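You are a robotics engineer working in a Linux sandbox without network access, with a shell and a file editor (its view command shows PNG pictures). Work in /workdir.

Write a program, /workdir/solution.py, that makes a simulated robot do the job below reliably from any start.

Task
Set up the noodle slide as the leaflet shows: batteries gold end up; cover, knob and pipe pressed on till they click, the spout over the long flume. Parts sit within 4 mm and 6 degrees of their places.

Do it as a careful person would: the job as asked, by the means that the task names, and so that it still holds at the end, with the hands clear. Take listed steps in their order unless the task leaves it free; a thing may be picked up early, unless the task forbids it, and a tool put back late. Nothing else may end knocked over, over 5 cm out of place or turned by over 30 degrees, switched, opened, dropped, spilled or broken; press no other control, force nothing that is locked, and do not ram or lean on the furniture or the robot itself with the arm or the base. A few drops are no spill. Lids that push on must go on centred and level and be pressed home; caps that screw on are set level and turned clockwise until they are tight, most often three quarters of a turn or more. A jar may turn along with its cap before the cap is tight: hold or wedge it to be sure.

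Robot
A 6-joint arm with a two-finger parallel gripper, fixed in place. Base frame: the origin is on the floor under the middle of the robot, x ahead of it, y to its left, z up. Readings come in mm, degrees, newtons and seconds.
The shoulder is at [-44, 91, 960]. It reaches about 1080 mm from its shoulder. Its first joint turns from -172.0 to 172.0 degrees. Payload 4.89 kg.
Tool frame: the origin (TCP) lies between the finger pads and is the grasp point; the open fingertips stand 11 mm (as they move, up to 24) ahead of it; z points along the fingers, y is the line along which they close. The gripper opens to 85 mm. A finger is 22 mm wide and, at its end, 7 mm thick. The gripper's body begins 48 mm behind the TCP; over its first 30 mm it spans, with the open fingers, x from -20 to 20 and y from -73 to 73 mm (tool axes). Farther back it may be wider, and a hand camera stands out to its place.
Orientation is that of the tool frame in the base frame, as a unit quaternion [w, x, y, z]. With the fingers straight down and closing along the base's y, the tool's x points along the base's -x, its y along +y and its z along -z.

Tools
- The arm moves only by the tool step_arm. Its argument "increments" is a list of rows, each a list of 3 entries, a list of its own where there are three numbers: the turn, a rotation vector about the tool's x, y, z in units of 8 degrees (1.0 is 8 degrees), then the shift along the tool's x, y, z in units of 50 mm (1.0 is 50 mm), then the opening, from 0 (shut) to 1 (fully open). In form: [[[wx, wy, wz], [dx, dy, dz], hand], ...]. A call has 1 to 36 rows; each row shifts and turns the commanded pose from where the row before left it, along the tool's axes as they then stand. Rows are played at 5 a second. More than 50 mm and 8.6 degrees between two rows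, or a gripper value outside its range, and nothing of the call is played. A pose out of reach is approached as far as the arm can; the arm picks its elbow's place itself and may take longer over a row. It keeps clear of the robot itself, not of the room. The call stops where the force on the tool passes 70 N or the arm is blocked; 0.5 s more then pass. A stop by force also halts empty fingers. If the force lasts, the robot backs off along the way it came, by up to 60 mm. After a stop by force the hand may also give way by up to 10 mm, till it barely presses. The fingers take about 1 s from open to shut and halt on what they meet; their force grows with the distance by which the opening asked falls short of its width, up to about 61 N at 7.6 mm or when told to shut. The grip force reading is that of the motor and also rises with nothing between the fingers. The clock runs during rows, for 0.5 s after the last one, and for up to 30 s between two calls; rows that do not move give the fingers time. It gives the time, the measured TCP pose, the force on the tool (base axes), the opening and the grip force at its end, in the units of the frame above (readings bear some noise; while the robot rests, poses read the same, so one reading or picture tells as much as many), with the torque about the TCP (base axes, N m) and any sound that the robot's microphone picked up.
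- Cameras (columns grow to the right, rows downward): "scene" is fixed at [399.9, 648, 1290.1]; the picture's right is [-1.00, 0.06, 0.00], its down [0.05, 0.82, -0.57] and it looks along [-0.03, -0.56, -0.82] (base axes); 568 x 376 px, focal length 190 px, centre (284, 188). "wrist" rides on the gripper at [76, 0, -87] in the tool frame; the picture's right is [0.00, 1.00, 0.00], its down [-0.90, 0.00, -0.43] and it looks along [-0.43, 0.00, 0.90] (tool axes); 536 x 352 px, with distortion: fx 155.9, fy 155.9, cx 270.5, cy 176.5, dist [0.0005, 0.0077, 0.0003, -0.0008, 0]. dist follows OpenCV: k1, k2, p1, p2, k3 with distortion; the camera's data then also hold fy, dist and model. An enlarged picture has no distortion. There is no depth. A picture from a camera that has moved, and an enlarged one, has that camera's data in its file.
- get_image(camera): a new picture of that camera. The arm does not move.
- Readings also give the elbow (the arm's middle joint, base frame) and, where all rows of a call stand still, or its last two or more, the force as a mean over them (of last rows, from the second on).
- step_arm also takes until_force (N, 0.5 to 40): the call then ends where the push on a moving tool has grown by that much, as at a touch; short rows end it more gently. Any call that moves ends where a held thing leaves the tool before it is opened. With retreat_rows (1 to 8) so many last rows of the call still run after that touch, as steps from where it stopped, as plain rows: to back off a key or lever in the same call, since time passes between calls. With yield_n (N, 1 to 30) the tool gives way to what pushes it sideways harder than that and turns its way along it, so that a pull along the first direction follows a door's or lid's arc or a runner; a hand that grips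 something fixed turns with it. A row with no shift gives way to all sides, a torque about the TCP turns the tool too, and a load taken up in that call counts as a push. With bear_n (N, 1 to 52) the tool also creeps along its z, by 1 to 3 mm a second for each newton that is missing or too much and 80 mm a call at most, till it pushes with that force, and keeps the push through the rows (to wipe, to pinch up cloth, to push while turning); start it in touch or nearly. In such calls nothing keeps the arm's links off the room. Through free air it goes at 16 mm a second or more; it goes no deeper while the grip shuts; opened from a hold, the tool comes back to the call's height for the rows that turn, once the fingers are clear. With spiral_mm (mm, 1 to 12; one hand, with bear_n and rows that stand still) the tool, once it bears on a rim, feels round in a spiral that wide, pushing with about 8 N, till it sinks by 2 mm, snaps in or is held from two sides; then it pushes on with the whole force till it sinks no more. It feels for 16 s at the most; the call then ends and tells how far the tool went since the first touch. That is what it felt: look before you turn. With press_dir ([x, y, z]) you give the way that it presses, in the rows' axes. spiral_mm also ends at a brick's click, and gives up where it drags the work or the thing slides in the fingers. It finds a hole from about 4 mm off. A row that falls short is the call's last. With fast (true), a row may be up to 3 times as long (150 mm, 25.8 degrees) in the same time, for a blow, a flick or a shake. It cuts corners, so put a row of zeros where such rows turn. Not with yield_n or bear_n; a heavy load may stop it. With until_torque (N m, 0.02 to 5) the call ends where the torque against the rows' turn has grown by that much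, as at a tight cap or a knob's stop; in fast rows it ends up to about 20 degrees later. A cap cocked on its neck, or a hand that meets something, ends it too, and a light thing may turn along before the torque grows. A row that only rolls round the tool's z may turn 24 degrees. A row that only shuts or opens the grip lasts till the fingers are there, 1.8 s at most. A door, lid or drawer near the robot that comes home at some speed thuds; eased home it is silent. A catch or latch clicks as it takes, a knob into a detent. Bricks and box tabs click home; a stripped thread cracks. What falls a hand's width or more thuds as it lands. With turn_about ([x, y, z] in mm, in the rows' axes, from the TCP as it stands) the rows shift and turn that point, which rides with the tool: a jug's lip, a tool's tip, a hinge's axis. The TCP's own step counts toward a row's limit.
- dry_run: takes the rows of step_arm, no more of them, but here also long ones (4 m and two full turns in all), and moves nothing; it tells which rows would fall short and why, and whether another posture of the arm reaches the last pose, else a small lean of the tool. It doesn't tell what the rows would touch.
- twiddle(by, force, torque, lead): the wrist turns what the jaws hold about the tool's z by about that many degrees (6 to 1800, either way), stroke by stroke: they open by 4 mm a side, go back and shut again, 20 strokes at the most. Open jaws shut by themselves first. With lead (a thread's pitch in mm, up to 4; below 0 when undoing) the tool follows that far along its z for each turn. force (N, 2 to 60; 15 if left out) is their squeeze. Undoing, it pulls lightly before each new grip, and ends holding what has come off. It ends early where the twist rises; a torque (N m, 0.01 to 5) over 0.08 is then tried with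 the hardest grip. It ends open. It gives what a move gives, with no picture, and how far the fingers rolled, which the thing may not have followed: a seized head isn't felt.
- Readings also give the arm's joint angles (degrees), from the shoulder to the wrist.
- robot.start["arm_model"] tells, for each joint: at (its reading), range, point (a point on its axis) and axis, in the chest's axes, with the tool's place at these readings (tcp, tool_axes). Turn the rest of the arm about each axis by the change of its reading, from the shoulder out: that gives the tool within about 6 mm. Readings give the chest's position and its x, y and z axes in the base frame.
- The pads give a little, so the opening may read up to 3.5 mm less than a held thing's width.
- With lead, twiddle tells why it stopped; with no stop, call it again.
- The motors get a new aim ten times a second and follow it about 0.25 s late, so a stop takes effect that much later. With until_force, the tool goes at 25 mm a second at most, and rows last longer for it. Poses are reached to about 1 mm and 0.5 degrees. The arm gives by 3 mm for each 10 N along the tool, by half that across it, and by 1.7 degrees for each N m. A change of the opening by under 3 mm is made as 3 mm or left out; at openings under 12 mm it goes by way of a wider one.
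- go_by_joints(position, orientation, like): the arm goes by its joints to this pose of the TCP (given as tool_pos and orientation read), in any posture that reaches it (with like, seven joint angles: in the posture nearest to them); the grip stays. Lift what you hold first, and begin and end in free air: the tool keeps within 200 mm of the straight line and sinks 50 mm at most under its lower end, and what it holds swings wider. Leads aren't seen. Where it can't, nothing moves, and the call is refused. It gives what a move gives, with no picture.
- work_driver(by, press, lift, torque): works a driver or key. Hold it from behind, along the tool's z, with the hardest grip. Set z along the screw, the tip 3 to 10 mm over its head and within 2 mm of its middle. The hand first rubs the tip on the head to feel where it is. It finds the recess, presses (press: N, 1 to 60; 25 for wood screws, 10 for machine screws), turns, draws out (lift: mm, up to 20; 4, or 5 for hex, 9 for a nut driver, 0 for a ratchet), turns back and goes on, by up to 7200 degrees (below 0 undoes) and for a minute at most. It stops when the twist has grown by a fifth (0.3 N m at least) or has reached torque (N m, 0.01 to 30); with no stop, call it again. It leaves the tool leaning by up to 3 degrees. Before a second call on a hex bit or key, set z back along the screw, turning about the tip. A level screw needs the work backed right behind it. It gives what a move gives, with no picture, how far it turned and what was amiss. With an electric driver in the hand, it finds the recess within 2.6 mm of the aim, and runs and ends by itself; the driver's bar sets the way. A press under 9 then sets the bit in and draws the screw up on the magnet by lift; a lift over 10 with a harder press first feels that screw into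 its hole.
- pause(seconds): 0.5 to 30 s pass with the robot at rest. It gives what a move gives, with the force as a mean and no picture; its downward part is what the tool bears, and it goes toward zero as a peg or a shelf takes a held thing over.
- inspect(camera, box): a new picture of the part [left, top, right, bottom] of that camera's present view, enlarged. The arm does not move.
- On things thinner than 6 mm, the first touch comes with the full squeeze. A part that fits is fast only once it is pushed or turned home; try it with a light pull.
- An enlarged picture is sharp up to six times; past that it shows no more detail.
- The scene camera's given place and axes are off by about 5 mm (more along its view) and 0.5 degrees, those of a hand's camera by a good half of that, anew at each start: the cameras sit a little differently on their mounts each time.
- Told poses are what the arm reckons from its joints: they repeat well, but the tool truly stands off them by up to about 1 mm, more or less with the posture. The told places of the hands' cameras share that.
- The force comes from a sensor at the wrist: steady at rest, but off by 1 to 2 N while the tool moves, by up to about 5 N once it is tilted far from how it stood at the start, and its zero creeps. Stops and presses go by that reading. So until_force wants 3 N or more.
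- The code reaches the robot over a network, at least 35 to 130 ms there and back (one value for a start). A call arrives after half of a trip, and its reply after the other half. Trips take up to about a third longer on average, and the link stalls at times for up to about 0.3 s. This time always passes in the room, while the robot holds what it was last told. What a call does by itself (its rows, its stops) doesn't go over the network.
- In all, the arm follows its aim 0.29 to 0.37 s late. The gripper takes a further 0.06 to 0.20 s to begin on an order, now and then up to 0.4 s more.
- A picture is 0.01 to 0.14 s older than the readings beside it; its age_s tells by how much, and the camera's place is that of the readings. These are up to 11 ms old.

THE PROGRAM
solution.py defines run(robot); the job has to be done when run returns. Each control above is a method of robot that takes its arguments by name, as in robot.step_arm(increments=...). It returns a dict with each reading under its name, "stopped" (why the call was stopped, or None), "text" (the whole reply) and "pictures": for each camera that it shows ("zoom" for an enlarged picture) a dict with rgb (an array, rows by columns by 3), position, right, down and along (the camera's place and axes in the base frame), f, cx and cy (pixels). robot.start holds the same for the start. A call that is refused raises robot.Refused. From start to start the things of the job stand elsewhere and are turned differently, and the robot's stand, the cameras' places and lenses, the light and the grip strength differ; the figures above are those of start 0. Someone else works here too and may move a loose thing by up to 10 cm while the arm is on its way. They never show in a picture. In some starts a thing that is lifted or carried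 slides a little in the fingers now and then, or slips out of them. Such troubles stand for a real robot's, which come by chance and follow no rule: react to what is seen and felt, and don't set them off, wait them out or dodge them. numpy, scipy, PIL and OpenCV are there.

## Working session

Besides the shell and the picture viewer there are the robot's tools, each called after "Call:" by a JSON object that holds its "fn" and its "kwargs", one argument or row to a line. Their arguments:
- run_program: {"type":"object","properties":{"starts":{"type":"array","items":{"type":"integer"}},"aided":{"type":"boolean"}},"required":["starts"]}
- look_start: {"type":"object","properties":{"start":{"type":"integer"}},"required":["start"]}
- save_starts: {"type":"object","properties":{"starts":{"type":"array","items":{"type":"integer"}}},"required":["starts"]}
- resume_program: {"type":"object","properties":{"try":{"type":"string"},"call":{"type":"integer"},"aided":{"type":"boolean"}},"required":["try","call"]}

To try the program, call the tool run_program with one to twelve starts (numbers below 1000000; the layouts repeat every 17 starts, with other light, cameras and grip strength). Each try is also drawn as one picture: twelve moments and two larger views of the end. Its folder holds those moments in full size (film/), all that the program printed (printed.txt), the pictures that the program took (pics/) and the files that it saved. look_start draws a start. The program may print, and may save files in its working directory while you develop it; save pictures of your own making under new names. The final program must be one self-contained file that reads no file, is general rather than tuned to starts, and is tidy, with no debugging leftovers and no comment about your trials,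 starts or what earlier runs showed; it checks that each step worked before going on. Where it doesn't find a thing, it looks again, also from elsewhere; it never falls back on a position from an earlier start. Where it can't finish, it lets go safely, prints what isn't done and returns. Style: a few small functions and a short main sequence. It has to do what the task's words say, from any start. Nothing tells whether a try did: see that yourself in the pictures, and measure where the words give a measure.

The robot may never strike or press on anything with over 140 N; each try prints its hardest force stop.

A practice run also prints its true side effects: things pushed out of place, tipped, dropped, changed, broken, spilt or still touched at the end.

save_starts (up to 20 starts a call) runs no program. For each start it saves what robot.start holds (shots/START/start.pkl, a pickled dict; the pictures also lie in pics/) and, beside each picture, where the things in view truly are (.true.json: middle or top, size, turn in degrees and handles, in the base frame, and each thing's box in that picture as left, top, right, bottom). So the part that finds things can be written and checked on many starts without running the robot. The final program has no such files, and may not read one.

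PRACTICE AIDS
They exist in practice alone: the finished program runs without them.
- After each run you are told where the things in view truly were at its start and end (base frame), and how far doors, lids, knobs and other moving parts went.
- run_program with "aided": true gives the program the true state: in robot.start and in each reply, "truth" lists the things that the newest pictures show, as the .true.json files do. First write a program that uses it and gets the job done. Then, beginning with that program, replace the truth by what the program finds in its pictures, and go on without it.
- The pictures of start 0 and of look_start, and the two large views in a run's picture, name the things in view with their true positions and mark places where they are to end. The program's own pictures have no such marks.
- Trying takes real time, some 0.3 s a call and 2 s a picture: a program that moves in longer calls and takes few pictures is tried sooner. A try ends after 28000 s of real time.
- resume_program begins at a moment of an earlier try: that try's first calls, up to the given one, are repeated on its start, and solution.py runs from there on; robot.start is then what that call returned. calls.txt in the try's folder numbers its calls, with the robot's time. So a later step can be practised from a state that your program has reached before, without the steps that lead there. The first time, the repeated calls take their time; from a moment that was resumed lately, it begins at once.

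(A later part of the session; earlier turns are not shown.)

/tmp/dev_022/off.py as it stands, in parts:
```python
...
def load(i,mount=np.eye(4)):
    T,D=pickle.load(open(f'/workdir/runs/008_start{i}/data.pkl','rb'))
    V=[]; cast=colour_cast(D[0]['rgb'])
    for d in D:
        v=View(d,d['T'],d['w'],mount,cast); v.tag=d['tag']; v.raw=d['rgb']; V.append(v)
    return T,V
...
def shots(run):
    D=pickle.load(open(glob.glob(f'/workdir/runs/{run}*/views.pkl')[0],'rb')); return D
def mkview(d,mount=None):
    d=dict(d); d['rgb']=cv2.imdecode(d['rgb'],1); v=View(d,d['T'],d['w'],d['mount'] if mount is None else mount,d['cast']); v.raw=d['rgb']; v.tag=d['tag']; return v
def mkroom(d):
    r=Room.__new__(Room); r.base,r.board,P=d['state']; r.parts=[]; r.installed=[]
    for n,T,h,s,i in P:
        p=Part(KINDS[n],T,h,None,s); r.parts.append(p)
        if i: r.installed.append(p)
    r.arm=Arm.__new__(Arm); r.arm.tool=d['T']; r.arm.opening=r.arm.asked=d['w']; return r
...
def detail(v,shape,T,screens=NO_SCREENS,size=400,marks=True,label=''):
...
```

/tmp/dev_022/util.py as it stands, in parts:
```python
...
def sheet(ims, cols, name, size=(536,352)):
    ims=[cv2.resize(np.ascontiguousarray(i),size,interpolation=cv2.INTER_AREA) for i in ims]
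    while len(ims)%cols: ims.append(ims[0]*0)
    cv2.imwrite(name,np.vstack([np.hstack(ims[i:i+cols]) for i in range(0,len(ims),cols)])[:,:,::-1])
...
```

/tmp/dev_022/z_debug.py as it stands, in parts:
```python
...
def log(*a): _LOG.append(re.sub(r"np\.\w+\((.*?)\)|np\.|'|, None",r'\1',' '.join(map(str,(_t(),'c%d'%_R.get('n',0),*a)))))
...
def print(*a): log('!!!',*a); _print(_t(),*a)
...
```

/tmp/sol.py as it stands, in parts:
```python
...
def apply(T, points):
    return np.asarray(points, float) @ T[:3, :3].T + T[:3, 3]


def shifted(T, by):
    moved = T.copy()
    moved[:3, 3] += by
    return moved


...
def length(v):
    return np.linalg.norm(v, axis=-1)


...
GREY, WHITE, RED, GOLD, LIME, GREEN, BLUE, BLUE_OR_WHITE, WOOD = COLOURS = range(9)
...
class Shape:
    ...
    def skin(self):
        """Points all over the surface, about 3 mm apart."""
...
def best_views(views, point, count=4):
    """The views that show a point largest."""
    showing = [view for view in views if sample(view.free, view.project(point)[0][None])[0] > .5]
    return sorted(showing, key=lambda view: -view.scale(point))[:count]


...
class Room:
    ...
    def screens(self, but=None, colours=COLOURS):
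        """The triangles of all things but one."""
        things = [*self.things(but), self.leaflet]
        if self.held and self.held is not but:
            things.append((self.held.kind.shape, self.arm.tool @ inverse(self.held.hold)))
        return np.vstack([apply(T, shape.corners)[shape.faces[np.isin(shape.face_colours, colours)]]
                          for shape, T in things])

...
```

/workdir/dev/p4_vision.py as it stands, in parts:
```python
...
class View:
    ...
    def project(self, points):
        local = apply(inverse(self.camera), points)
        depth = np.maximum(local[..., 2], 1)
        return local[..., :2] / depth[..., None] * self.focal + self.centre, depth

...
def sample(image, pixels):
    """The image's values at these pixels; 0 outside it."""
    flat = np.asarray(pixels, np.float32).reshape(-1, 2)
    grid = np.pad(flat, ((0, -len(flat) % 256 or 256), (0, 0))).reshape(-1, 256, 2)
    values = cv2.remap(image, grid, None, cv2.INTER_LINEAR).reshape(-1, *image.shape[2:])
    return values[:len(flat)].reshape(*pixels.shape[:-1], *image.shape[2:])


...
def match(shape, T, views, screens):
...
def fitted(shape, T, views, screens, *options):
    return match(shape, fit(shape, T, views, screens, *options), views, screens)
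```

```bash
cd /workdir; cat dev/p8_job.py
```

```text
# ---------------------------------------------------------------- choosing grasps and places

HOVER, STROKE, MARGIN, PLAYS = 50, 26, 1.2, (10, 6, 3.5)


class Grasp:
    """A way to take a pinch. Hold is the tool's pose in the part's frame, slant its angle to the part's axis, and
    squeezed the grasp that comes of it once the fingers have shut."""

    def __init__(self, pinch, pitched=0, depth_share=1):
        self.pinch, self.width, self.cost = pinch, pinch.width, pinch.cost + 4 * (1 - depth_share)
        self.hold = backed(pinch.frame @ pitch(pitched) @ DOWN, fingertip(pinch.width) - pinch.depth * depth_share)
        self.slant = round(lean_of(self.hold))
        self.squeezed = Grasp(pinch.ends_in) if pinch.ends_in else self
        self.is_exact = self.squeezed is self
        self.corners = apply(self.hold, box_corners(hand_boxes(self.width + 2 * PLAYS[-1])))


@cache
def grasps(kind):
    """All grasps of a kind but those with which the hand would reach below the standing part's foot."""
    variants = list(product(range(-135, 136, 15), (1, .5, .1)))
    every = [Grasp(pinch, *variant) for pinch in kind.pinches for variant in ([()] if pinch.ends_in else variants)]
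    return [grasp for grasp in every if grasp.slant > 80 or grasp.corners[..., 2].min() > MARGIN]


def grasps_from_above(kind, T):
    """The grasps, with their leans, in which the hand keeps off the floor under a part at this pose."""
    every, floor = grasps(kind), (kind.shape.corners @ T[2, :3]).min()
    leans = lean_of(T @ np.array([grasp.hold for grasp in every]))
    return [(g, lean) for g, lean in zip(every, leans) if lean < 58 and (g.corners @ T[2, :3]).min() > floor + MARGIN]


class Planner:
    """Weighs grasps and places for one part while nothing moves. A cost is infinite where the hand doesn't fit."""

    def __init__(self, room, part):
        self.room, self.part, self.rooms = room, part, {}

    def has_headroom(self, tool, opening):
        """Whether a leaning hand can rise straight up from a pose, and from where it hovers before it."""
        above = (shifted(backed(tool, back), UP * rise) for rise in (30, 60, 90, 120) for back in (0, HOVER))
        return lean_of(tool) < 10 or all(self.room.hand_clearance(T, opening, self.part) > MARGIN for T in above)

    def room_at(self, tool, width):
        """The cost of coming to a pose with open fingers, or of leaving it, and the best opening for that."""
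        key = (tool.round(2) + 0).tobytes(), width
        if key not in self.rooms:
            options = [(np.inf, width)]
            if reachable(tool) and reachable(backed(tool, HOVER)):
                for play in PLAYS:
                    opening = min(width + 2 * play, FULL_OPENING)
                    stages = [(0, opening), (0, width), (HOVER / 2, opening), (HOVER, opening)]
                    gap = min(self.room.hand_clearance(backed(tool, back), w, self.part) for back, w in stages)
                    if gap > MARGIN and self.has_headroom(tool, opening):
                        cost = .3 * (10 - play) + max(0, 7 - gap) ** 2 / 6 + (roll_of(tool) / 130) ** 2
                        options.append((cost, opening))
                    if gap > 7 or gap < -8:
                        break
            self.rooms[key] = min(options)
        return self.rooms[key]

    def fits_hand(self, grasp):
        skin = apply(inverse(grasp.hold), self.part.kind.shape.skin)
        stages = [(0, grasp.width + 5), (0, grasp.width + 20), (15, grasp.width + 12), (30, grasp.width + 12)]
        return all(gap_between(skin + UP * back, hand_boxes(min(w, FULL_OPENING))) > .5 for back, w in stages)

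    @cached_property
    def seats(self):
        return [self.room.base @ self.part.seat @ spin(turn) for turn in self.part.kind.spins]

    @cached_property
    def free_spots(self):
        """Points on the board with room round them, the roomy, near and handy ones first."""
        room, near = self.room, self.part.middle if self.part.hold is None else self.room.arm.tool[:3, 3]
        half = min(self.part.kind.shape.box[1, 0], 55)
        spots = apply(room.board, [(x, y, 0) for x in range(-400, 401, 40) for y in range(-120, 121, 30)
                                   if max(abs(x) - 440, abs(y) - 165) < -half - 20])
        others = KDTree(np.vstack([apply(T, shape.skin)[:, :2] for shape, T in room.things(self.part)]))
        gaps = others.query(spots[:, :2])[0] - half
        awkward = np.maximum(abs(length((spots - WAIST)[:, :2]) - 610) - 130, 0)
        order = np.argsort(length(spots - near) / 100 - np.minimum(gaps, 60) / 20 + awkward / 25)
        return spots[order[gaps[order] > 12]]

    def to_seat(self, hold, width):
        """The cost, goal and opening for seating the part with this hold."""
        if lean_of(self.seats[0] @ hold) > 33:
            return np.inf, None, width
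        lift = UP * (self.part.kind.lead + 15)
        goals = [goal for goal in self.seats if reachable(shifted(goal @ hold, lift))]
        options = [(*self.room_at(goal @ hold, width), goal) for goal in goals]
        cost, opening, goal = min(options, key=lambda option: option[0], default=(np.inf, width, None))
        return cost, goal, opening

    def can_stand_up(self, goal):
        """Whether a part that lies at the goal could be taken so that it can then be set upright."""
        options = [(abs(lean - 40) / 3 + grasp.cost + grasp.slant / 10, grasp)
                   for grasp, lean in grasps_from_above(self.part.kind, goal)
                   if grasp.squeezed.slant <= 60 and lean <= 55]
        return any(self.room_at(goal @ grasp.hold, grasp.width)[0] < 8 and self.fits_hand(grasp)
                   and self.to_spot(grasp.squeezed.hold, grasp.squeezed.width)[0] < np.inf
                   for _, grasp in sorted(options, key=lambda option: option[0])[:15])

    def spot_for(self, hold, width, attitude, rise=0, is_good=None):
        """The cost, goal and opening for setting it down in this attitude. The hand's room is judged higher by rise."""
        shape = self.part.kind.shape
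        attitude = shifted(attitude, -UP * apply(attitude, shape.corners)[:, 2].min())
        outward = heading((attitude @ hold)[:3, 2] - attitude[:3, 2])
        for rank, spot in enumerate(self.free_spots[:30]):
            for turn in (0, 30, -30, 60, -60, 90, -90, 135, -135, 180):
                goal = pose(spot) @ spin(heading(spot - WAIST) - outward + turn) @ attitude
                above = shifted(goal, UP * 20)
                if reachable(above @ hold) and self.room.clearance(above, shape.box[None], self.part) > 12:
                    cost, opening = self.room_at(shifted(goal @ hold, UP * rise), width)
                    if cost < 6 + rank / 5 and (is_good is None or is_good(goal)):
                        return cost + rank / 20, goal, opening
        return np.inf, None, width

    def to_spot(self, hold, width):
        """A spot where the part stands upright if the hold allows that, and else lies ready to be stood up."""
        if lean_of(hold) <= 80:
            return self.spot_for(hold, width, np.eye(4))
        lying = min((pose(turn=hold[:3, 1] * turn) for turn in (-90, 90)), key=lambda T: lean_of(T @ hold))
        if np.ptp(apply(lying, self.part.kind.shape.corners)[:, 2]) > 75:
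            return np.inf, None, width
        return self.spot_for(hold, width, lying, is_good=self.can_stand_up)

    def to_any_spot(self, hold, width):
        """A spot for a part that has shifted in the fingers: they may meet the board first, and it may hang askew."""
        standing = self.spot_for(hold, width, np.eye(4), rise=6)
        if standing[0] < np.inf:
            return standing
        return self.spot_for(hold, width, pose(turn=turn_onto(hold[:3, 2], -UP)), rise=6)

    def to_origin(self, hold, width):
        cost, opening = self.room_at(shifted(self.part.origin @ hold, UP * 6), width)
        return cost, self.part.origin, opening

    def destination(self, may_seat):
        """Where the held part is to go, the opening to let it go with, and whether that is its seat."""
        for plan in [self.to_seat] * may_seat + [self.to_spot, self.to_any_spot, self.to_origin]:
            cost, goal, opening = plan(self.part.hold, self.room.arm.opening)
            if cost < np.inf:
                return goal, opening, plan == self.to_seat
        raise Trouble(f"no room to set the {self.part.kind.name} down")

    def best_grasp(self, options, onward):
        """The cheapest of the (cost, grasp) options together with what follows it, and its opening."""
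        best, tried = (np.inf, None, None), 0
        for cost, grasp in sorted(options, key=lambda option: option[0]):
            if cost >= best[0] or tried > (40 if best[1] else 150):
                break
            extra, opening = self.room_at(self.part.pose @ grasp.hold, grasp.width)
            if cost + extra < best[0] and self.fits_hand(grasp):
                tried += 1
                total = cost + extra + onward(grasp.squeezed.hold, grasp.squeezed.width)[0]
                best = min(best, (total, grasp, opening), key=lambda option: option[0])
        return best[1:]

    def grasp(self):
        """A grasp that can seat the part, or else one that can set it down better, or None; and its opening."""
        handy = [(g, g.cost + 8 * self.part.misses.count(g.pinch), lean)
                 for g, lean in grasps_from_above(self.part.kind, self.part.pose)]
        grasp, opening = self.best_grasp([(cost + (lean / 15) ** 2 + g.slant / 4, g) for g, cost, lean in handy
                                          if g.slant <= 30 and lean < 42 and g.is_exact], self.to_seat)
        if grasp:
            return grasp, opening
        return self.best_grasp([(cost + (lean / 25) ** 2 + (g.slant / 25) ** 2 + 15 * (g.slant > 80), g)
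                                for g, cost, lean in handy], self.to_spot)

    def strokes(self):
        """Level strokes along the part's top that keep it off the board's edge, the one that takes it furthest into
        the open first. What rolls under the fingers goes half as far as they do."""
        room, shape, T = self.room, self.part.kind.shape, self.part.pose
        skin = apply(T, shape.skin[::5])
        around = np.vstack([apply(at, other.skin) for other, at in [*room.things(self.part), room.leaflet]])
        around = KDTree(around[around[:, 2] > skin[:, 2].min() + 2.5])
        rolling = np.cross(T[:3, 2], UP) * (self.part.kind.spins == ANY_TURN)

        def gain(stroke):
            shift = stroke - rolling * (rolling @ stroke) / 2
            gaps = np.array([around.query(skin + shift * share)[0] for share in (0, .3, .6, 1)]).clip(max=30)
            before, after = abs(apply(inverse(room.board), self.part.middle + np.outer((0, 1), shift))[:, 1]).clip(100)
            if gaps.min() < min(gaps[0].min(), 4) - 1 or after > max(before + 1, 140):
                return -np.inf
            return gaps[-1].mean() - gaps[0].mean() - (after - before) / 4

        gains = {azimuth: gain(ray(azimuth, 0) * STROKE) for azimuth in range(0, 360, 15)}
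        best_first = sorted(gains, key=gains.get, reverse=True)
        return [ray(azimuth, 0) * STROKE for azimuth in best_first if gains[azimuth] > .3]

    def drag(self):
        """The pose and the stroke with which the shut fingers can draw the part away from what lies round it."""
        skin = apply(self.part.pose, self.part.kind.shape.skin)
        top = skin[np.argmax(skin[:, 2] - length(skin - self.part.middle) ** 2 / 2000)]
        for stroke, lean in product(self.strokes(), (0, 20)):
            for azimuth, turn in product(range(0, 360, 45) if lean else [0], (0, 180, 45, -45, 135, -135, 90, -90)):
                tip = pose(top - stroke / 4, ray(azimuth, 0) * lean) @ spin(heading(stroke) + turn) @ DOWN
                first = backed(tip, fingertip(0))
                tools = [backed(first, HOVER), first, shifted(first, stroke / 2), shifted(first, stroke)]
                is_clear = all(reachable(T) and self.room.hand_clearance(T, 0, self.part) > MARGIN for T in tools)
                if is_clear and self.has_headroom(first, 0):
                    return first, stroke
        raise Trouble(f"no room to grip the {self.part.kind.name}")


# ---------------------------------------------------------------- handling

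SEATINGS, MOST_ACTIONS, MOST_TROUBLES = 2, 36, 16


def approach(room, part, hold):
    """Goes to hover before the pose at which the tool has this hold, and measures the part again. Tells that pose."""
    arm, shape = room.arm, part.kind.shape
    room.travel(backed(part.pose @ hold, HOVER))
    views = [arm.view(part.middle, shape.radius + 15)]
    found = fitted(shape, part.pose, views, room.screens(part), 4, (3, 3, .1, .1, .1, 3))
    if found.share < SURE or length(apply(found.pose, shape.middle) - part.middle) > 4:
        raise Trouble(f"the {part.kind.name} has moved")
    part.pose = found.pose
    arm.move(backed(part.pose @ hold, HOVER - 10))
    return part.pose @ hold


def drag_out(room, part):
    """Draws a part that can't be gripped into the open, with the shut fingers bearing lightly on its top."""
    arm = room.arm
    start, stroke = Planner(room, part).drag()
    arm.grip(0)
    tool = approach(room, part, inverse(part.pose) @ start)
    if arm.feel(backed(tool, -4), 3):
        arm.bear(way(arm.tool, shifted(arm.tool, stroke), 2), 5)
    withdraw(arm, 0)


def close_on(room, part, grasp, tool):
    """Goes down to the pose and shuts the fingers. Tells the hold, or None if they haven't got the part."""
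    arm, squeezed = room.arm, grasp.squeezed
    if not arm.feel(tool, 6, 5):
        arm.grip(squeezed.width - part.kind.squeeze)
        if arm.is_pinching and squeezed.width - 4.5 < arm.opening < grasp.width + 2.5:
            x, _, z = apply(inverse(tool), arm.tool[:3, 3])
            return squeezed.hold @ pose((x, 0, z))
    return None


def pick(room, part):
    """Takes a part. One that was pressed and gave no click is first tried with a light pull, and left if it is fast."""
    arm, was_pressed = room.arm, is_seated(room, part)
    grasp, opening = Planner(room, part).grasp()
    if grasp is None:
        return drag_out(room, part)
    arm.asked = opening
    hold = close_on(room, part, grasp, approach(room, part, grasp.hold))
    if hold is None:
        part.misses.append(grasp.pinch)
        withdraw(arm, opening)
        raise Trouble(f"the fingers missed the {part.kind.name}")
    part.has_clicked = was_pressed and arm.feel(shifted(arm.tool, UP * 8), 5)
    if part.has_clicked:
        return withdraw(arm, opening)
    part.origin, part.pose, part.hold = part.pose, None, hold
    part.deliveries = 0 if grasp.is_exact else SEATINGS


def withdraw(arm, opening):
    arm.grip(opening)
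    arm.move(backed(arm.tool, HOVER), stride=12)


SLIPS = [*(pose((0, 0, slide), (0, swing, 0)) for swing in (-24, -12, -5, 0, 5, 12, 24) for slide in (0, 7)),
         *(pose(turn=(0, swing, 0)) for swing in (-70, -55, -40, 40, 55, 70)),
         *(pose(turn=(roll, 0, 0)) for roll in (-18, -9, 9, 18))]


def measure_hold(room, part):
    """Measures how the part lies in the fingers, between which it can slide and swing. Tells whether it was seen."""
    arm, shape = room.arm, part.kind.shape
    expected, pads = arm.tool @ inverse(part.hold), arm.tool @ pose((0, 0, 12))
    views = [arm.view(apply(expected, shape.middle), shape.radius + 15)]
    options = views, room.screens(part), 6, (3, 1.2, 3, .7, 2, 2), arm.tool[:3, :3]
    found = fitted(shape, expected, *options)
    if found.share < .75:
        rivals = [fitted(shape, pads @ slip @ inverse(pads) @ expected, *options) for slip in SLIPS]
        clearly_better = [rival for rival in rivals if rival.share > max(found.share + .2, .5)
                          and rival.lines * rival.on_edges > 1.2 * found.lines * found.on_edges]
        found = max(clearly_better, key=lambda rival: rival.share, default=found)
    if found.share > SURE:
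        part.hold = inverse(found.pose) @ arm.tool
    return found.share > SURE


def lower(room, part, goal, lead):
    """Lowers the held part onto its goal, feeling round if it meets a rim. Tells whether it got there."""
    arm, slack = room.arm, np.clip(lead / 2, 2.5, 5) if lead else 7

    def height():
        return (arm.tool @ inverse(part.hold))[2, 3] - goal[2, 3] - 2 * part.kind.clicks

    arm.move(shifted(goal @ part.hold, UP * (lead + 10)))
    arm.feel(shifted(goal @ part.hold, UP * -6))
    if 2 < height() < lead - 5:
        arm.feel(shifted(goal @ part.hold, UP * -6), 6)
    if lead and height() > slack:
        arm.bear([arm.tool] * 3, 10, spiral_mm=4)
    return height() < slack + 1


def release(room, part, opening):
    part.pose, part.hold = room.arm.tool @ inverse(part.hold), None
    withdraw(room.arm, opening)


def deliver(room, part):
    """Takes the held part to its seat, or to a free spot if it has to be gripped anew. If that has failed too, it is
    set down there by feel alone."""
    part.deliveries += 1
    may_seat, is_strict = part.deliveries <= SEATINGS, part.deliveries <= SEATINGS + 1
    arm, goal = room.arm, None
    for _ in range(4):
        hovered = goal
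        goal, opening, is_seat = Planner(room, part).destination(may_seat)
        if hovered is not None and length(goal[:3, 3] - hovered[:3, 3]) < 60:
            break
        room.carry(shifted(goal @ part.hold, UP * (part.kind.lead * is_seat + 20)))
        if not measure_hold(room, part) and is_strict:
            raise Trouble(f"the {part.kind.name} isn't to be seen in the fingers")
        if is_seat and not check_base(room, [arm.view(goal[:3, 3], 130)]):
            may_seat = False
    clicks, above = arm.clicks, arm.tool
    if not lower(room, part, goal, part.kind.lead * is_seat) and is_strict:
        arm.move(above, stride=10)
        raise Trouble(f"the {part.kind.name} doesn't go down into its place")
    part.has_clicked = is_seat and arm.clicks > clicks
    release(room, part, opening)


def press_home(room, part):
    """Presses on the part with the shut fingers, harder and harder and with no push to the side. Tells whether it
    clicked."""
    arm = room.arm
    top = apply(part.pose, UP * part.kind.shape.corners[:, 2].max())
    tools = [pose(top + UP * fingertip(0)) @ spin(turn) @ DOWN for turn in range(0, 360, 30)]
    tool = max(filter(reachable, tools), key=lambda T: room.hand_clearance(T, 0, part) - abs(roll_of(T)) / 50)
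    arm.grip(0)
    room.travel(backed(tool, 25))
    arm.move(backed(tool, 6))
    unloaded, clicks = arm.force, arm.clicks
    arm.feel(backed(tool, -4))
    for push in range(8, 62, 4):
        arm.rest()
        if arm.clicks > clicks:
            break
        excess = arm.force - unloaded - UP * push
        arm.play([shifted(arm.tool, np.clip(excess * (.1, .1, .25), -2.5, 2.5))])
    arm.move(backed(tool, 45), stride=8)
    part.has_clicked = arm.clicks > clicks
    return part.has_clicked


def recover(room):
    """After a trouble: notes a part that has left the fingers."""
    arm, part = room.arm, room.held
    if part:
        arm.rest()
        if not arm.is_pinching:
            part.lose(arm.tool[:3, 3].copy())
            withdraw(arm, arm.opening + 20)


def let_go(room):
    """Sets a held part down on a free spot or, failing that, right where it is."""
    with suppress(Trouble):
        if room.held:
            room.held.deliveries = SEATINGS + 1
            deliver(room, room.held)
    with suppress(Trouble):
        recover(room)
        if room.held:
            room.arm.feel(shifted(room.arm.tool, UP * -300))
            release(room, room.held, room.arm.opening + 20)


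def choose(room, name, seat, turn):
    """The part for a seat: one that is on it already, or else those of its kind in turn."""
    find_lost(room)
    spare = [p for p in room.parts if p.kind.name == name and p not in room.installed]
    spare.sort(key=lambda p: p.middle[0])
    near = [p for p in spare if length((p.middle - (room.base @ seat)[:3, 3])[:2]) < 25]
    part = near[0] if near else spare[turn % len(spare)]
    part.seat = seat
    return part


def advance(room, part, attempt):
    """Looks at a part that isn't held, and does the next thing that brings it to its seat."""
    locate(room, part, attempt)
    if is_seated(room, part) and (part.has_clicked or not part.kind.clicks):
        room.installed.append(part)
    elif part.has_clicked and misfit(room, part)[0] < 8:
        raise Trouble(f"the {part.kind.name} has clicked home askew")
    elif not (is_seated(room, part) and press_home(room, part)):
        pick(room, part)


def install(room, name, seat):
    """Does one step of the leaflet, and repeats what went wrong till the part is seen in its seat."""
    troubles = 0
    for _ in range(MOST_ACTIONS):
        try:
            if room.held:
                deliver(room, room.held)
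            else:
                advance(room, choose(room, name, seat, troubles // 3), troubles)
        except Trouble as trouble:
            print(f"{name}: {trouble}")
            troubles += 1
            recover(room)
        if is_done(room, seat):
            return
        if troubles > MOST_TROUBLES:
            break
    raise Trouble(f"the {name} couldn't be put in its place")


def is_done(room, seat):
    return any(part.seat is seat for part in room.installed)


def open_steps(room):
    return [(name, seat) for name, seat in STEPS if not is_done(room, seat)]


def run(robot):
    room = Room(robot)
    try:
        calibrate(room)
        for _ in range(2 * len(STEPS)):
            if not open_steps(room):
                review(room)
            if not open_steps(room):
                return print("The noodle slide is set up.")
            install(room, *open_steps(room)[0])
        raise Trouble("parts keep leaving their places")
    except Trouble as trouble:
        print(f"Stopped, as {trouble}. Not done: {', '.join(name for name, _ in open_steps(room))}.")
        let_go(room)
```

```bash
cd /workdir/dev; export OMP_NUM_THREADS=1; cat > t_a.py <<'E'
exec(open('/workdir/dev/off.py').read())
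D=shots('031_start1049')
print([(i,d['tag']) for i,d in enumerate(D) if 60<i<126])
ims=[]
for i in (117,121):
    r=mkroom(D[i]); v=mkview(D[i])
    p=min([p for p in r.parts if p.kind.name=='short pillar'],key=lambda p:length(p.middle-(515,386,772)))
    sc=r.screens(p)
    f=fitted(p.kind.shape,p.pose,[v],sc,4,(3,3,.1,.1,.1,3)); print(i,f.lines,f.on_edges,f.area,f.in_colour,f.share,apply(f.pose,p.kind.shape.middle)-p.middle)
    ims+= [np.ascontiguousarray(v.raw[::-1,::-1]), detail(v,p.kind.shape,f.pose,sc), cv2.cvtColor((v.colours[LIME][::-1,::-1]*255).astype(np.uint8),cv2.COLOR_GRAY2RGB)]
    px=v.project(apply(p.pose,p.kind.shape.skin[::40]))[0]; c=sample(v.rgb,px); print(cv2.cvtColor((c/255/D[i]['cast'])[None].astype(np.float32),cv2.COLOR_RGB2HSV)[0].round(2)[:12].tolist())
D=shots('031_start1111')
for i in (34,35,36):
    r=mkroom(D[i]); v=mkview(D[i]); print(i,D[i]['tag']); ims.append(np.ascontiguousarray(v.raw[::-1,::-1]))
sheet(ims,3,'/workdir/v.png',(536,352))
E
python3 t_a.py; sed -n 15,50p ../runs/031_start1111/log.txt | cut -c1-220
```

```text
[(61, 'locate knob'), (62, 'locate knob'), (63, 'locate knob'), (64, 'locate knob'), (65, 'locate knob'), (66, 'locate basin'), (67, 'locate basin'), (68, 'locate basin'), (69, None), (70, None), (71, None), (72, 'locate basin'), (73, 'locate basin'), (74, 'locate basin'), (75, None), (76, None), (77, None), (78, 'locate basin'), (79, 'locate basin'), (80, 'locate basin'), (81, None), (82, None), (83, None), (84, 'locate basin'), (85, 'locate basin'), (86, 'locate basin'), (87, 'pick basin'), (88, 'measure_hold basin'), (89, 'deliver basin'), (90, 'locate basin'), (91, 'locate basin'), (92, 'locate basin'), (93, 'locate basin'), (94, 'locate strainer'), (95, 'locate strainer'), (96, 'locate strainer'), (97, 'pick strainer'),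 (98, 'measure_hold strainer'), (99, 'deliver strainer'), (100, 'locate strainer'), (101, 'locate strainer'), (102, 'locate strainer'), (103, 'locate strainer'), (104, 'locate short pillar'), (105, 'locate short pillar'), (106, 'locate short pillar'), (107, 'pick short pillar'), (108, 'measure_hold short pillar'), (109, 'deliver short pillar'), (110, 'locate short pillar'), (111, 'locate short pillar'), (112, 'locate short pillar'), (113, 'locate short pillar'), (114, 'locate short pillar'), (115, 'locate short pillar'), (116, 'locate short pillar'), (117, 'pick short pillar'), (118, 'locate short pillar'), (119, 'locate short pillar'), (120, 'locate short pillar'), (121, 'pick short pillar'), (122, 'locate short pillar'), (123, 'locate short pillar'), (124, 'locate short pillar'), (125, 'pick short pillar')]
117 173.43104920914067 0.48385508135664534 767.4161360099058 0.4241157958546212 0.2581894443727311 [-0.47466377 -0.16954733  0.00276547]
[[78.88999938964844, 0.12999999523162842, 0.5600000023841858], [80.55000305175781, 0.15000000596046448, 0.5699999928474426], [63.20000076293945, 0.9200000166893005, 0.2199999988079071], [69.98999786376953, 0.23000000417232513, 0.47999998927116394], [77.48999786376953, 0.18000000715255737, 0.5699999928474426], [94.4800033569336, 0.05999999865889549, 0.5699999928474426], [56.619998931884766, 0.8700000047683716, 0.23999999463558197], [55.470001220703125, 0.8700000047683716, 0.2800000011920929], [60.25, 0.949999988079071, 0.2199999988079071], [27.790000915527344, 0.2800000011920929, 0.4300000071525574], [86.8499984741211, 0.05000000074505806, 0.5799999833106995], [26.540000915527344, 0.28999999165534973, 0.38999998569488525]]
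121 168.84501769259438 0.5223528393103465 767.3193730248587 0.4391381058289362 0.29741540135010225 [-0.46384276 -0.24930831  0.00227927]
[[79.0199966430664, 0.14000000059604645, 0.5899999737739563], [77.62999725341797, 0.15000000596046448, 0.5899999737739563], [64.5, 0.9300000071525574, 0.2199999988079071], [65.97000122070312, 0.20000000298023224, 0.47999998927116394], [73.88999938964844, 0.1899999976158142, 0.5799999833106995], [92.55000305175781, 0.07999999821186066, 0.5799999833106995], [58.02000045776367, 0.8100000023841858, 0.25], [57.310001373291016, 0.8799999952316284, 0.2800000011920929], [59.27000045776367, 0.9399999976158142, 0.23000000417232513], [27.690000534057617, 0.28999999165534973, 0.41999998688697815], [93.29000091552734, 0.07000000029802322, 0.5899999737739563], [30.889999389648438, 0.30000001192092896, 0.38999998569488525]]
34 measure_hold battery
35 deliver battery
36 measure_hold battery
  77 c36 best_match (knob, (0.83, [434.6, -257.3, 752.9], yaw -147.5 tilt 0.0)) [5s v18]
  77 c36 best_match (cover, (0.88, [535.5, -169.1, 756.7], yaw -170.7 tilt 0.0)) [11s v18]
 120 c42 best_match (battery, (0.82, [426.0, -165.5, 767.7], yaw -3.3 tilt 0.0)) [4s v21]
 120 c42 locate (battery, share 0.82, [454.3, 0.0]) [4s v18]
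 136 c47 pick (battery, share 0.84, lean 0 slant 0 roll -0 w 25.5) [1s v21]
 145 c49 measure_hold (True_, share 0.85, [-0.9, 1.4, 0.8], [0.4, 0.5, -0.1]) [0s v22]
 145 c50 check_base (True, share 0.98, ([584.5, 98.8, 744.0], yaw -90.0 tilt 0.0)) [0s v24]
 152 c52    touch at 1.5 F [2.0, 1.0, -0.0]
 152 c52 lower (True_, 30, [-0.2, 0.3, 1.4], lean 1) [0s v24]
 170 c62 check_base (True, share 0.85, ([584.4, 99.1, 743.7], yaw -90.0 tilt 0.0)) [0s v28]
 170 c62 locate (battery, share 0.88, [0.5, 0.9]) [1s v24]
 180 c68 best_match (battery, (0.81, [436.7, 138.1, 767.7], yaw -4.7 tilt 0.0)) [4s v31]
 180 c68 locate (battery, share 0.81, [192.8, 0.0]) [4s v28]
 194 c73 pick (battery, share 0.80, lean 0 slant 0 roll -5 w 25.5) [1s v31]
 200 c75 measure_hold (True_, share 0.85, [-1.1, 0.8, 1.1], [0.1, 0.3, 0.0]) [0s v32]
 200 c76 check_base (True, share 0.84, ([584.1, 99.7, 743.7], yaw -90.2 tilt 0.0)) [0s v34]
 208 c78    touch at 31.1 F [2.0, -0.0, 0.0]
 223 c79    stop stopped in row 3: it sank and bears again, or is held from two sides; the commanded pose is now the measured one [-3.6, 4.7, -12.5]
 223 c79 lower (False_, 30, [-3.6, 5.8, 18.7], lean 1) [0s v34]
 228 c80 !!! battery: the battery doesnt go down into its place
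 239 c84 measure_hold (True_, share 0.75, [-1.2, 0.4, 1.9], [-0.1, 6.1, -0.2]) [2s v34]
 239 c85 check_base (True, share 0.85, ([584.6, 99.1, 743.8], yaw -90.0 tilt 0.0)) [0s v36]
 249 c87    touch at 31.1 F [2.0, 1.0, 0.0]
 264 c88 lower (False_, 30, [-5.9, 6.5, 29.9], lean 6) [0s v36]
 270 c90 !!! battery: the battery doesnt go down into its place
 275 c93 measure_hold (True_, share 0.66, [-1.1, -0.1, 3.3], [0.0, 5.5, -0.1]) [2s v36]
 280 c95    touch at 0.9 F [0.0, -0.0, 0.0]
 280 c95 lower (True_, 0, [0.3, 0.4, 0.9], lean 6) [0s v37]
 298 c103 best_match (battery, (0.75, [525.9, 339.3, 767.7], yaw -131.7 tilt 0.0)) [4s v40]
 298 c103 locate (battery, share 0.74, [150.5, 0.0]) [4s v37]
 313 c108 pick (battery, share 0.74, lean 0 slant 0 roll 4 w 25.5) [1s v40]
 319 c110 measure_hold (True_, share 0.87, [-1.2, 1.2, 1.1], [0.5, 0.3, -0.1]) [0s v41]
 319 c111 check_base (True, share 0.85, ([584.7, 99.7, 743.8], yaw -90.2 tilt 0.0)) [0s v43]
 326 c113    touch at 30.7 F [1.0, 1.0, 0.0]
 332 c114    stop stopped in row 3: it sank and bears again, or is held from two sides; the commanded pose is now the measured one [-0.7, 0.0, -29.5]
 332 c114 lower (True_, 30, [-1.3, 1.0, 1.1], lean 1) [0s v43]
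```

View /workdir/v.png

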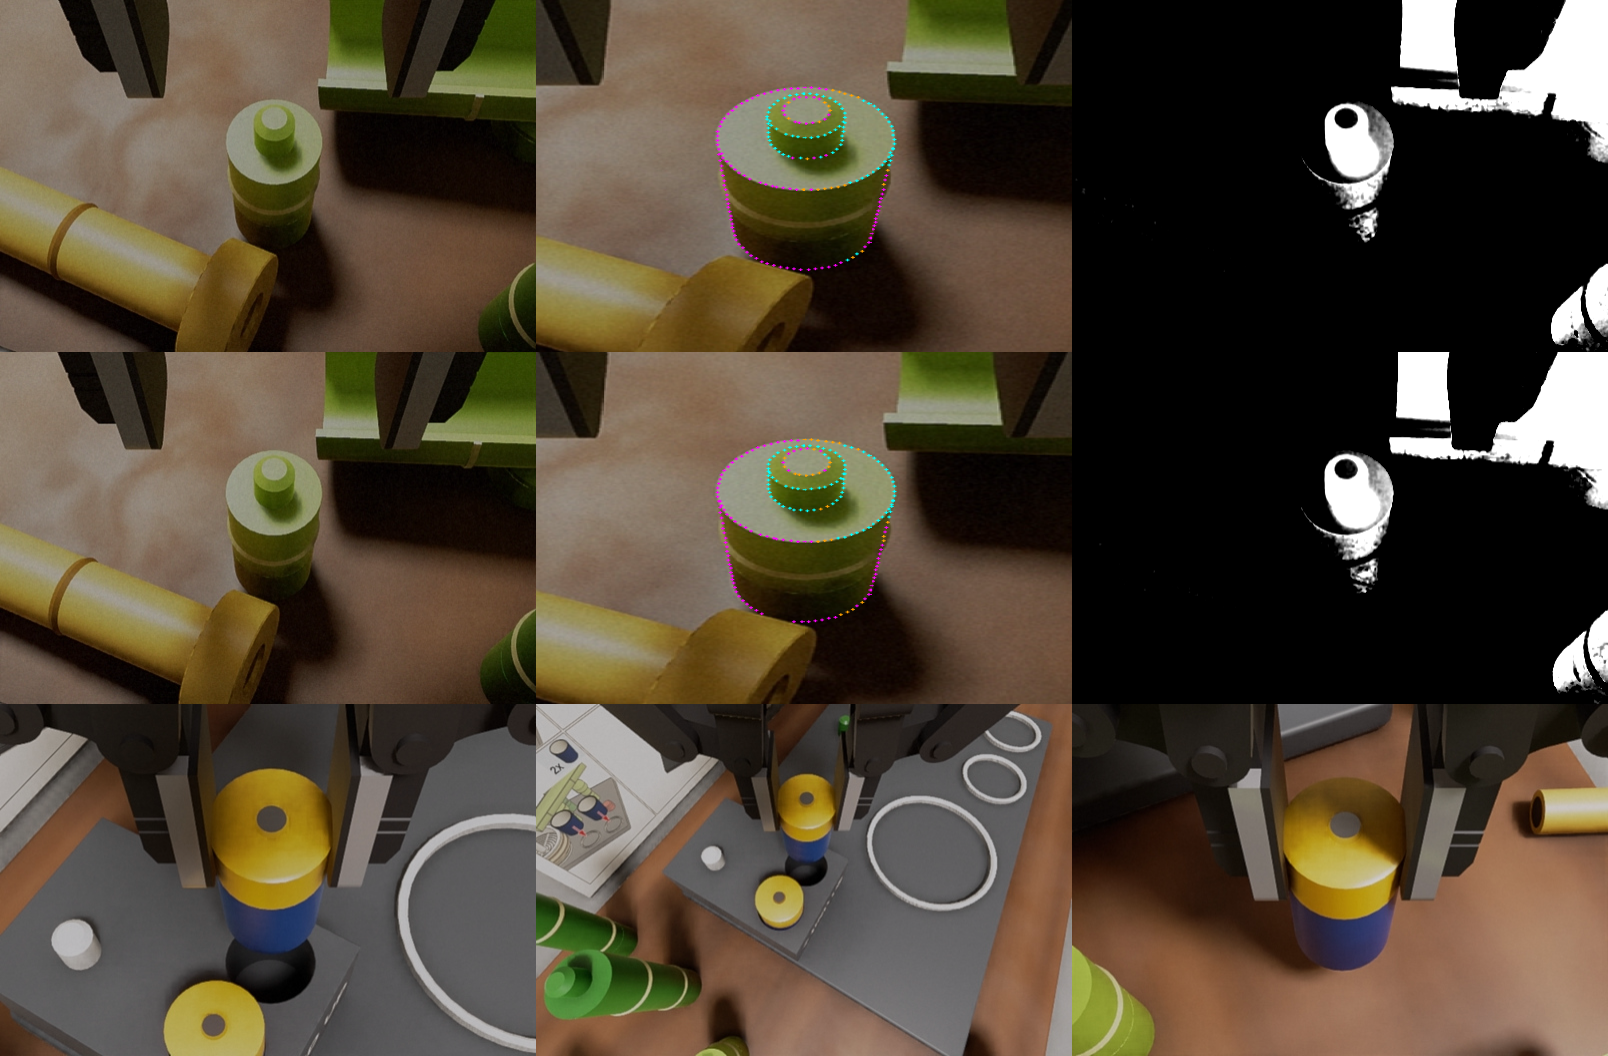

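```bash
cd /workdir/dev; export OMP_NUM_THREADS=1; ls ../runs | grep -E "^0(19|2|3)" | cut -c1-3 | uniq -c; cat > t_b.py <<'E'
exec(open('/workdir/dev/off.py').read())
import re,os
runs=sorted(r for r in os.listdir('/workdir/runs') if r[:3] in('020','021','022','031') and os.path.exists(f'/workdir/runs/{r}/views.pkl'))
g=np.stack(np.meshgrid(np.linspace(-90,160,26),np.linspace(0,100,11),[16.]),-1).reshape(-1,3)
rows=[]
for run in runs:
    D=pickle.load(open(f'/workdir/runs/{run}/views.pkl','rb'))
    if len(D)<20: continue
    base=D[20]['state'][0]; b=[]
    for d in D[:8]:
        v=mkview(d); b.append(np.median(sample(v.rgb,v.project(apply(base,g))[0]).mean(1)))
    rgb=cv2.imdecode(D[0]['rgb'],1); px=cv2.blur(rgb.astype(np.float32),(3,3)).reshape(-1,3)
    L=open(f'/workdir/runs/{run}/log.txt').read()
    sh=[float(x) for x in re.findall(r' pick \(.*?share ([\d.]+)',L)]; mh=[float(x) for x in re.findall(r'measure_hold \(.*?share ([\d.]+)',L)]
    rows.append((b[0],run,np.round(b).astype(int).tolist(),np.quantile(px.mean(1),[.5,.9,.97]).round().tolist(),min(sh),round(np.mean(sh),2),min(mh),round(np.mean(mh),2)))
for r in sorted(rows): print(*r[1:])
E
python3 t_b.py
```

```text
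      8 019
      6 020
     12 021
     12 022
     12 031
031_start1049 [73, 80, 77, 78, 68, 68, 61, 58] [94.0, 144.0, 156.0] 0.8 0.86 0.38 0.83
031_start1111 [81, 99, 93, 97, 93, 95, 76, 86] [102.0, 164.0, 175.0] 0.64 0.84 0.6 0.82
020_start3 [87, 86, 92, 103, 90, 91, 86, 85] [108.0, 165.0, 185.0] 0.67 0.87 0.74 0.87
031_start1132 [93, 91, 99, 95, 93, 89, 76, 80] [116.0, 176.0, 200.0] 0.72 0.87 0.74 0.88
021_start83 [98, 103, 117, 126, 122, 118, 106, 100] [120.0, 199.0, 217.0] 0.62 0.84 0.68 0.86
031_start1001 [99, 109, 107, 112, 109, 113, 91, 98] [119.0, 197.0, 215.0] 0.67 0.86 0.63 0.86
031_start1066 [100, 97, 94, 100, 100, 100, 80, 80] [127.0, 200.0, 221.0] 0.56 0.84 0.67 0.85
031_start93 [102, 98, 96, 116, 109, 102, 82, 75] [127.0, 194.0, 214.0] 0.66 0.82 0.65 0.84
021_start74 [105, 106, 113, 121, 107, 104, 87, 97] [130.0, 217.0, 235.0] 0.64 0.82 0.76 0.86
031_start1077 [105, 118, 125, 134, 123, 121, 90, 103] [129.0, 204.0, 217.0] 0.64 0.83 0.75 0.87
031_start1002 [105, 102, 116, 124, 105, 99, 84, 90] [119.0, 183.0, 203.0] 0.58 0.84 0.56 0.83
020_start12 [107, 106, 100, 108, 95, 102, 86, 79] [137.0, 217.0, 245.0] 0.74 0.87 0.6 0.81
022_start96 [109, 120, 129, 133, 124, 111, 103, 108] [130.0, 205.0, 221.0] 0.62 0.87 0.76 0.91
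020_start6 [109, 122, 117, 139, 118, 114, 95, 104] [135.0, 216.0, 231.0] 0.64 0.87 0.12 0.79
020_start10 [111, 100, 120, 122, 111, 104, 97, 87] [137.0, 201.0, 225.0] 0.61 0.86 0.46 0.83
022_start88 [114, 102, 121, 119, 115, 105, 88, 91] [139.0, 205.0, 224.0] 0.69 0.86 0.68 0.86
021_start72 [115, 114, 122, 122, 111, 115, 111, 94] [139.0, 195.0, 220.0] 0.69 0.86 0.7 0.88
022_start154 [115, 121, 131, 128, 127, 116, 106, 103] [132.0, 197.0, 219.0] 0.57 0.85 0.55 0.87
021_start80 [117, 115, 120, 113, 115, 107, 100, 104] [149.0, 224.0, 245.0] 0.58 0.86 0.68 0.9
021_start71 [117, 111, 127, 119, 123, 110, 96, 105] [143.0, 208.0, 226.0] 0.47 0.83 0.67 0.82
020_start9 [118, 114, 119, 118, 112, 121, 98, 99] [137.0, 209.0, 231.0] 0.73 0.89 0.03 0.85
022_start90 [119, 116, 124, 130, 120, 119, 101, 104] [136.0, 209.0, 232.0] 0.74 0.88 0.69 0.92
022_start91 [119, 125, 126, 138, 116, 116, 95, 113] [142.0, 230.0, 246.0] 0.75 0.89 0.78 0.91
022_start92 [120, 120, 121, 128, 113, 119, 103, 99] [142.0, 205.0, 229.0] 0.67 0.87 0.68 0.88
022_start84 [121, 124, 136, 126, 121, 114, 107, 109] [135.0, 204.0, 221.0] 0.69 0.86 0.54 0.88
021_start79 [121, 119, 136, 131, 125, 127, 106, 105] [143.0, 222.0, 240.0] 0.56 0.84 0.73 0.87
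021_start78 [122, 108, 115, 134, 118, 113, 90, 88] [148.0, 214.0, 236.0] 0.74 0.88 0.74 0.9
022_start99 [123, 152, 130, 144, 137, 130, 114, 112] [146.0, 224.0, 239.0] 0.66 0.86 0.73 0.87
021_start81 [124, 133, 126, 128, 120, 142, 103, 101] [137.0, 226.0, 243.0] 0.7 0.88 0.75 0.88
021_start68 [125, 124, 132, 127, 117, 116, 104, 110] [135.0, 209.0, 226.0] 0.55 0.84 0.63 0.84
022_start87 [125, 132, 128, 130, 129, 118, 97, 111] [141.0, 232.0, 251.0] 0.7 0.88 0.78 0.9
021_start70 [125, 120, 129, 129, 130, 125, 107, 106] [141.0, 215.0, 228.0] 0.69 0.87 0.69 0.89
031_start1023 [127, 103, 125, 116, 113, 121, 98, 101] [155.0, 224.0, 242.0] 0.74 0.88 0.72 0.91
022_start98 [129, 122, 143, 149, 132, 132, 103, 117] [138.0, 231.0, 242.0] 0.68 0.85 0.53 0.84
021_start75 [132, 120, 125, 130, 125, 116, 100, 98] [155.0, 210.0, 228.0] 0.61 0.81 0.4 0.81
022_start85 [134, 135, 146, 134, 129, 135, 121, 101] [145.0, 222.0, 239.0] 0.71 0.89 0.71 0.89
031_start1114 [137, 145, 141, 152, 133, 130, 120, 118] [153.0, 233.0, 250.0] 0.6 0.86 0.69 0.88
031_start1073 [138, 147, 142, 152, 145, 157, 133, 114] [153.0, 242.0, 252.0] 0.65 0.85 0.59 0.88
021_start77 [141, 128, 147, 154, 139, 130, 124, 119] [157.0, 237.0, 252.0] 0.67 0.89 0.53 0.87
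020_start4 [151, 147, 147, 159, 139, 147, 133, 116] [183.0, 248.0, 254.0] 0.76 0.86 0.51 0.78
031_start1126 [152, 157, 165, 160, 160, 160, 146, 136] [190.0, 254.0, 255.0] 0.66 0.83 0.49 0.83
```

```bash
cd /workdir/dev; export OMP_NUM_THREADS=1; cat > t_c.py <<'E'
exec(open('/workdir/dev/off.py').read())
for run in sys.argv[1:]:
    D=shots(run); rgb=cv2.imdecode(D[0]['rgb'],1); q=np.quantile(rgb.mean(2),.9); k=min(1,q/215)
    res=[]
    for i,d in enumerate(D):
        if not d['tag'] or not d['tag'].startswith(('pick','locate')) : continue
        if d['tag'].startswith('locate') and i%3: continue
        r=mkroom(d); vs=[mkview(dict(d,cast=d['cast']*g)) for g in (1,k)]
        for p in r.parts:
            if p.pose is None or p in r.installed or not best_views(vs[:1],p.middle): continue
            if d['tag'].startswith('pick') and (p.kind.name!=d['tag'][5:] or length(vs[0].project(p.middle)[0]-vs[0].size/2)>80): continue
            sc=r.screens(p); ms=[match(p.kind.shape,p.pose,[v],sc) for v in vs]
            if ms[0].lines<p.kind.shape.radius*3: continue
            far=[match(p.kind.shape,shifted(p.pose,(35,20,0)),[v],sc).share for v in vs]
            res.append((ms[0].share,ms[1].share,*far,i,p.kind.name))
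    a=np.array([x[:4] for x in res]); print(run,'k %.2f'%k,len(a),'mean',a.mean(0).round(3),'q10',np.quantile(a[:,:2],.1,axis=0).round(2),'q95 far',np.quantile(a[:,2:],.95,axis=0).round(2))
    print('   ',[(x[4],x[5],round(x[0],2),round(x[1],2)) for x in sorted(res) if True][:10].__repr__().replace('np.float64',''))
E
python3 t_c.py 031_start1049 020_start3 > /tmp/c1.txt & python3 t_c.py 031_start1111 031_start1132 > /tmp/c2.txt; wait; cat /tmp/c1.txt /tmp/c2.txt
```

```text
Traceback (most recent call last):
  File "/workdir/dev/t_c.py", line 8, in <module>
    r=mkroom(d); vs=[mkview(dict(d,cast=d['cast']*g)) for g in (1,k)]
                     ~~~~~~^^^^^^^^^^^^^^^^^^^^^^^^^^
  File "<string>", line 33, in mkview
  File "/tmp/sol.py", line 484, in __init__
    self.colours = colour_chances(self.rgb, cast)
                   ~~~~~~~~~~~~~~^^^^^^^^^^^^^^^^
  File "/tmp/sol.py", line 456, in colour_chances
    hue, sat, value = cv2.split(cv2.cvtColor(rgb / 255 / cast ** (1 - clipped[..., None]), cv2.COLOR_RGB2HSV))
                                ~~~~~~~~~~~~^^^^^^^^^^^^^^^^^^^^^^^^^^^^^^^^^^^^^^^^^^^^^^^^^^^^^^^^^^^^^^^^^
cv2.error: OpenCV(4.12.0) /io/opencv/modules/imgproc/src/color.simd_helpers.hpp:94: error: (-2:Unspecified error) in function 'cv::impl::{anonymous}::CvtHelper<VScn, VDcn, VDepth, sizePolicy>::CvtHelper(cv::InputArray, cv::OutputArray, int) [with VScn = cv::impl::{anonymous}::Set<3, 4>; VDcn = cv::impl::{anonymous}::Set<3>; VDepth = cv::impl::{anonymous}::Set<0, 5>; cv::impl::{anonymous}::SizePolicy sizePolicy = cv::impl::<unnamed>::NONE; cv::InputArray = const cv::_InputArray&; cv::OutputArray = const cv::_OutputArray&]'
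> Unsupported depth of input image:
>     'VDepth::contains(depth)'
> where
>     'depth' is 6 (CV_64F)

Traceback (most recent call last):
  File "/workdir/dev/t_c.py", line 8, in <module>
    r=mkroom(d); vs=[mkview(dict(d,cast=d['cast']*g)) for g in (1,k)]
                     ~~~~~~^^^^^^^^^^^^^^^^^^^^^^^^^^
  File "<string>", line 33, in mkview
  File "/tmp/sol.py", line 484, in __init__
    self.colours = colour_chances(self.rgb, cast)
                   ~~~~~~~~~~~~~~^^^^^^^^^^^^^^^^
  File "/tmp/sol.py", line 456, in colour_chances
    hue, sat, value = cv2.split(cv2.cvtColor(rgb / 255 / cast ** (1 - clipped[..., None]), cv2.COLOR_RGB2HSV))
                                ~~~~~~~~~~~~^^^^^^^^^^^^^^^^^^^^^^^^^^^^^^^^^^^^^^^^^^^^^^^^^^^^^^^^^^^^^^^^^
cv2.error: OpenCV(4.12.0) /io/opencv/modules/imgproc/src/color.simd_helpers.hpp:94: error: (-2:Unspecified error) in function 'cv::impl::{anonymous}::CvtHelper<VScn, VDcn, VDepth, sizePolicy>::CvtHelper(cv::InputArray, cv::OutputArray, int) [with VScn = cv::impl::{anonymous}::Set<3, 4>; VDcn = cv::impl::{anonymous}::Set<3>; VDepth = cv::impl::{anonymous}::Set<0, 5>; cv::impl::{anonymous}::SizePolicy sizePolicy = cv::impl::<unnamed>::NONE; cv::InputArray = const cv::_InputArray&; cv::OutputArray = const cv::_OutputArray&]'
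> Unsupported depth of input image:
>     'VDepth::contains(depth)'
> where
>     'depth' is 6 (CV_64F)
```

```bash
cd /workdir/dev; export OMP_NUM_THREADS=1; sed -i 's/k=min(1,q\/215)/k=float(min(1,q\/215))/' t_c.py
python3 t_c.py 031_start1049 020_start3 > /tmp/c1.txt & python3 t_c.py 031_start1111 031_start1132 > /tmp/c2.txt; wait; cat /tmp/c1.txt /tmp/c2.txt
```

```text
031_start1049 k 0.68 193 mean [0.737 0.768 0.104 0.119] q10 [0.39 0.59] q95 far [0.41 0.45]
    [(173, 'short pillar', (0.12), (0.22)), (153, 'short pillar', (0.15), (0.29)), (145, 'short pillar', (0.17), (0.24)), (133, 'short pillar', (0.17), (0.29)), (141, 'short pillar', (0.18), (0.27)), (157, 'short pillar', (0.18), (0.29)), (177, 'short pillar', (0.19), (0.34)), (125, 'short pillar', (0.21), (0.31)), (161, 'short pillar', (0.22), (0.3)), (181, 'short pillar', (0.22), (0.32))]
020_start3 k 0.79 166 mean [0.745 0.766 0.061 0.076] q10 [0.5  0.58] q95 far [0.28 0.31]
    [(192, 'pipe', (0.0), (0.03)), (57, 'knob', (0.07), (0.07)), (54, 'knob', (0.28), (0.28)), (156, 'tall pillar', (0.28), (0.28)), (186, 'cup', (0.3), (0.34)), (66, 'cup', (0.31), (0.46)), (135, 'long flume', (0.35), (0.35)), (114, 'short pillar', (0.39), (0.39)), (123, 'tall pillar', (0.39), (0.39)), (126, 'tall pillar', (0.4), (0.4))]
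031_start1111 k 0.77 128 mean [0.799 0.81  0.073 0.081] q10 [0.63 0.64] q95 far [0.32 0.34]
    [(27, 'battery', (0.31), (0.31)), (54, 'tall pillar', (0.42), (0.42)), (45, 'battery', (0.49), (0.49)), (39, 'long flume', (0.52), (0.53)), (69, 'cup', (0.53), (0.62)), (117, 'tall pillar', (0.53), (0.53)), (87, 'cup', (0.55), (0.72)), (72, 'cup', (0.56), (0.64)), (24, 'tall pillar', (0.57), (0.57)), (186, 'cup', (0.6), (0.8))]
031_start1132 k 0.84 119 mean [0.773 0.781 0.093 0.102] q10 [0.52 0.56] q95 far [0.39 0.43]
    [(60, 'cup', (0.24), (0.4)), (78, 'short pillar', (0.25), (0.25)), (84, 'short pillar', (0.3), (0.3)), (78, 'short pillar', (0.3), (0.3)), (139, 'long flume', (0.41), (0.41)), (78, 'pipe', (0.42), (0.43)), (51, 'tall pillar', (0.45), (0.45)), (126, 'long flume', (0.46), (0.46)), (45, 'tall pillar', (0.46), (0.46)), (177, 'cup', (0.48), (0.59))]
```

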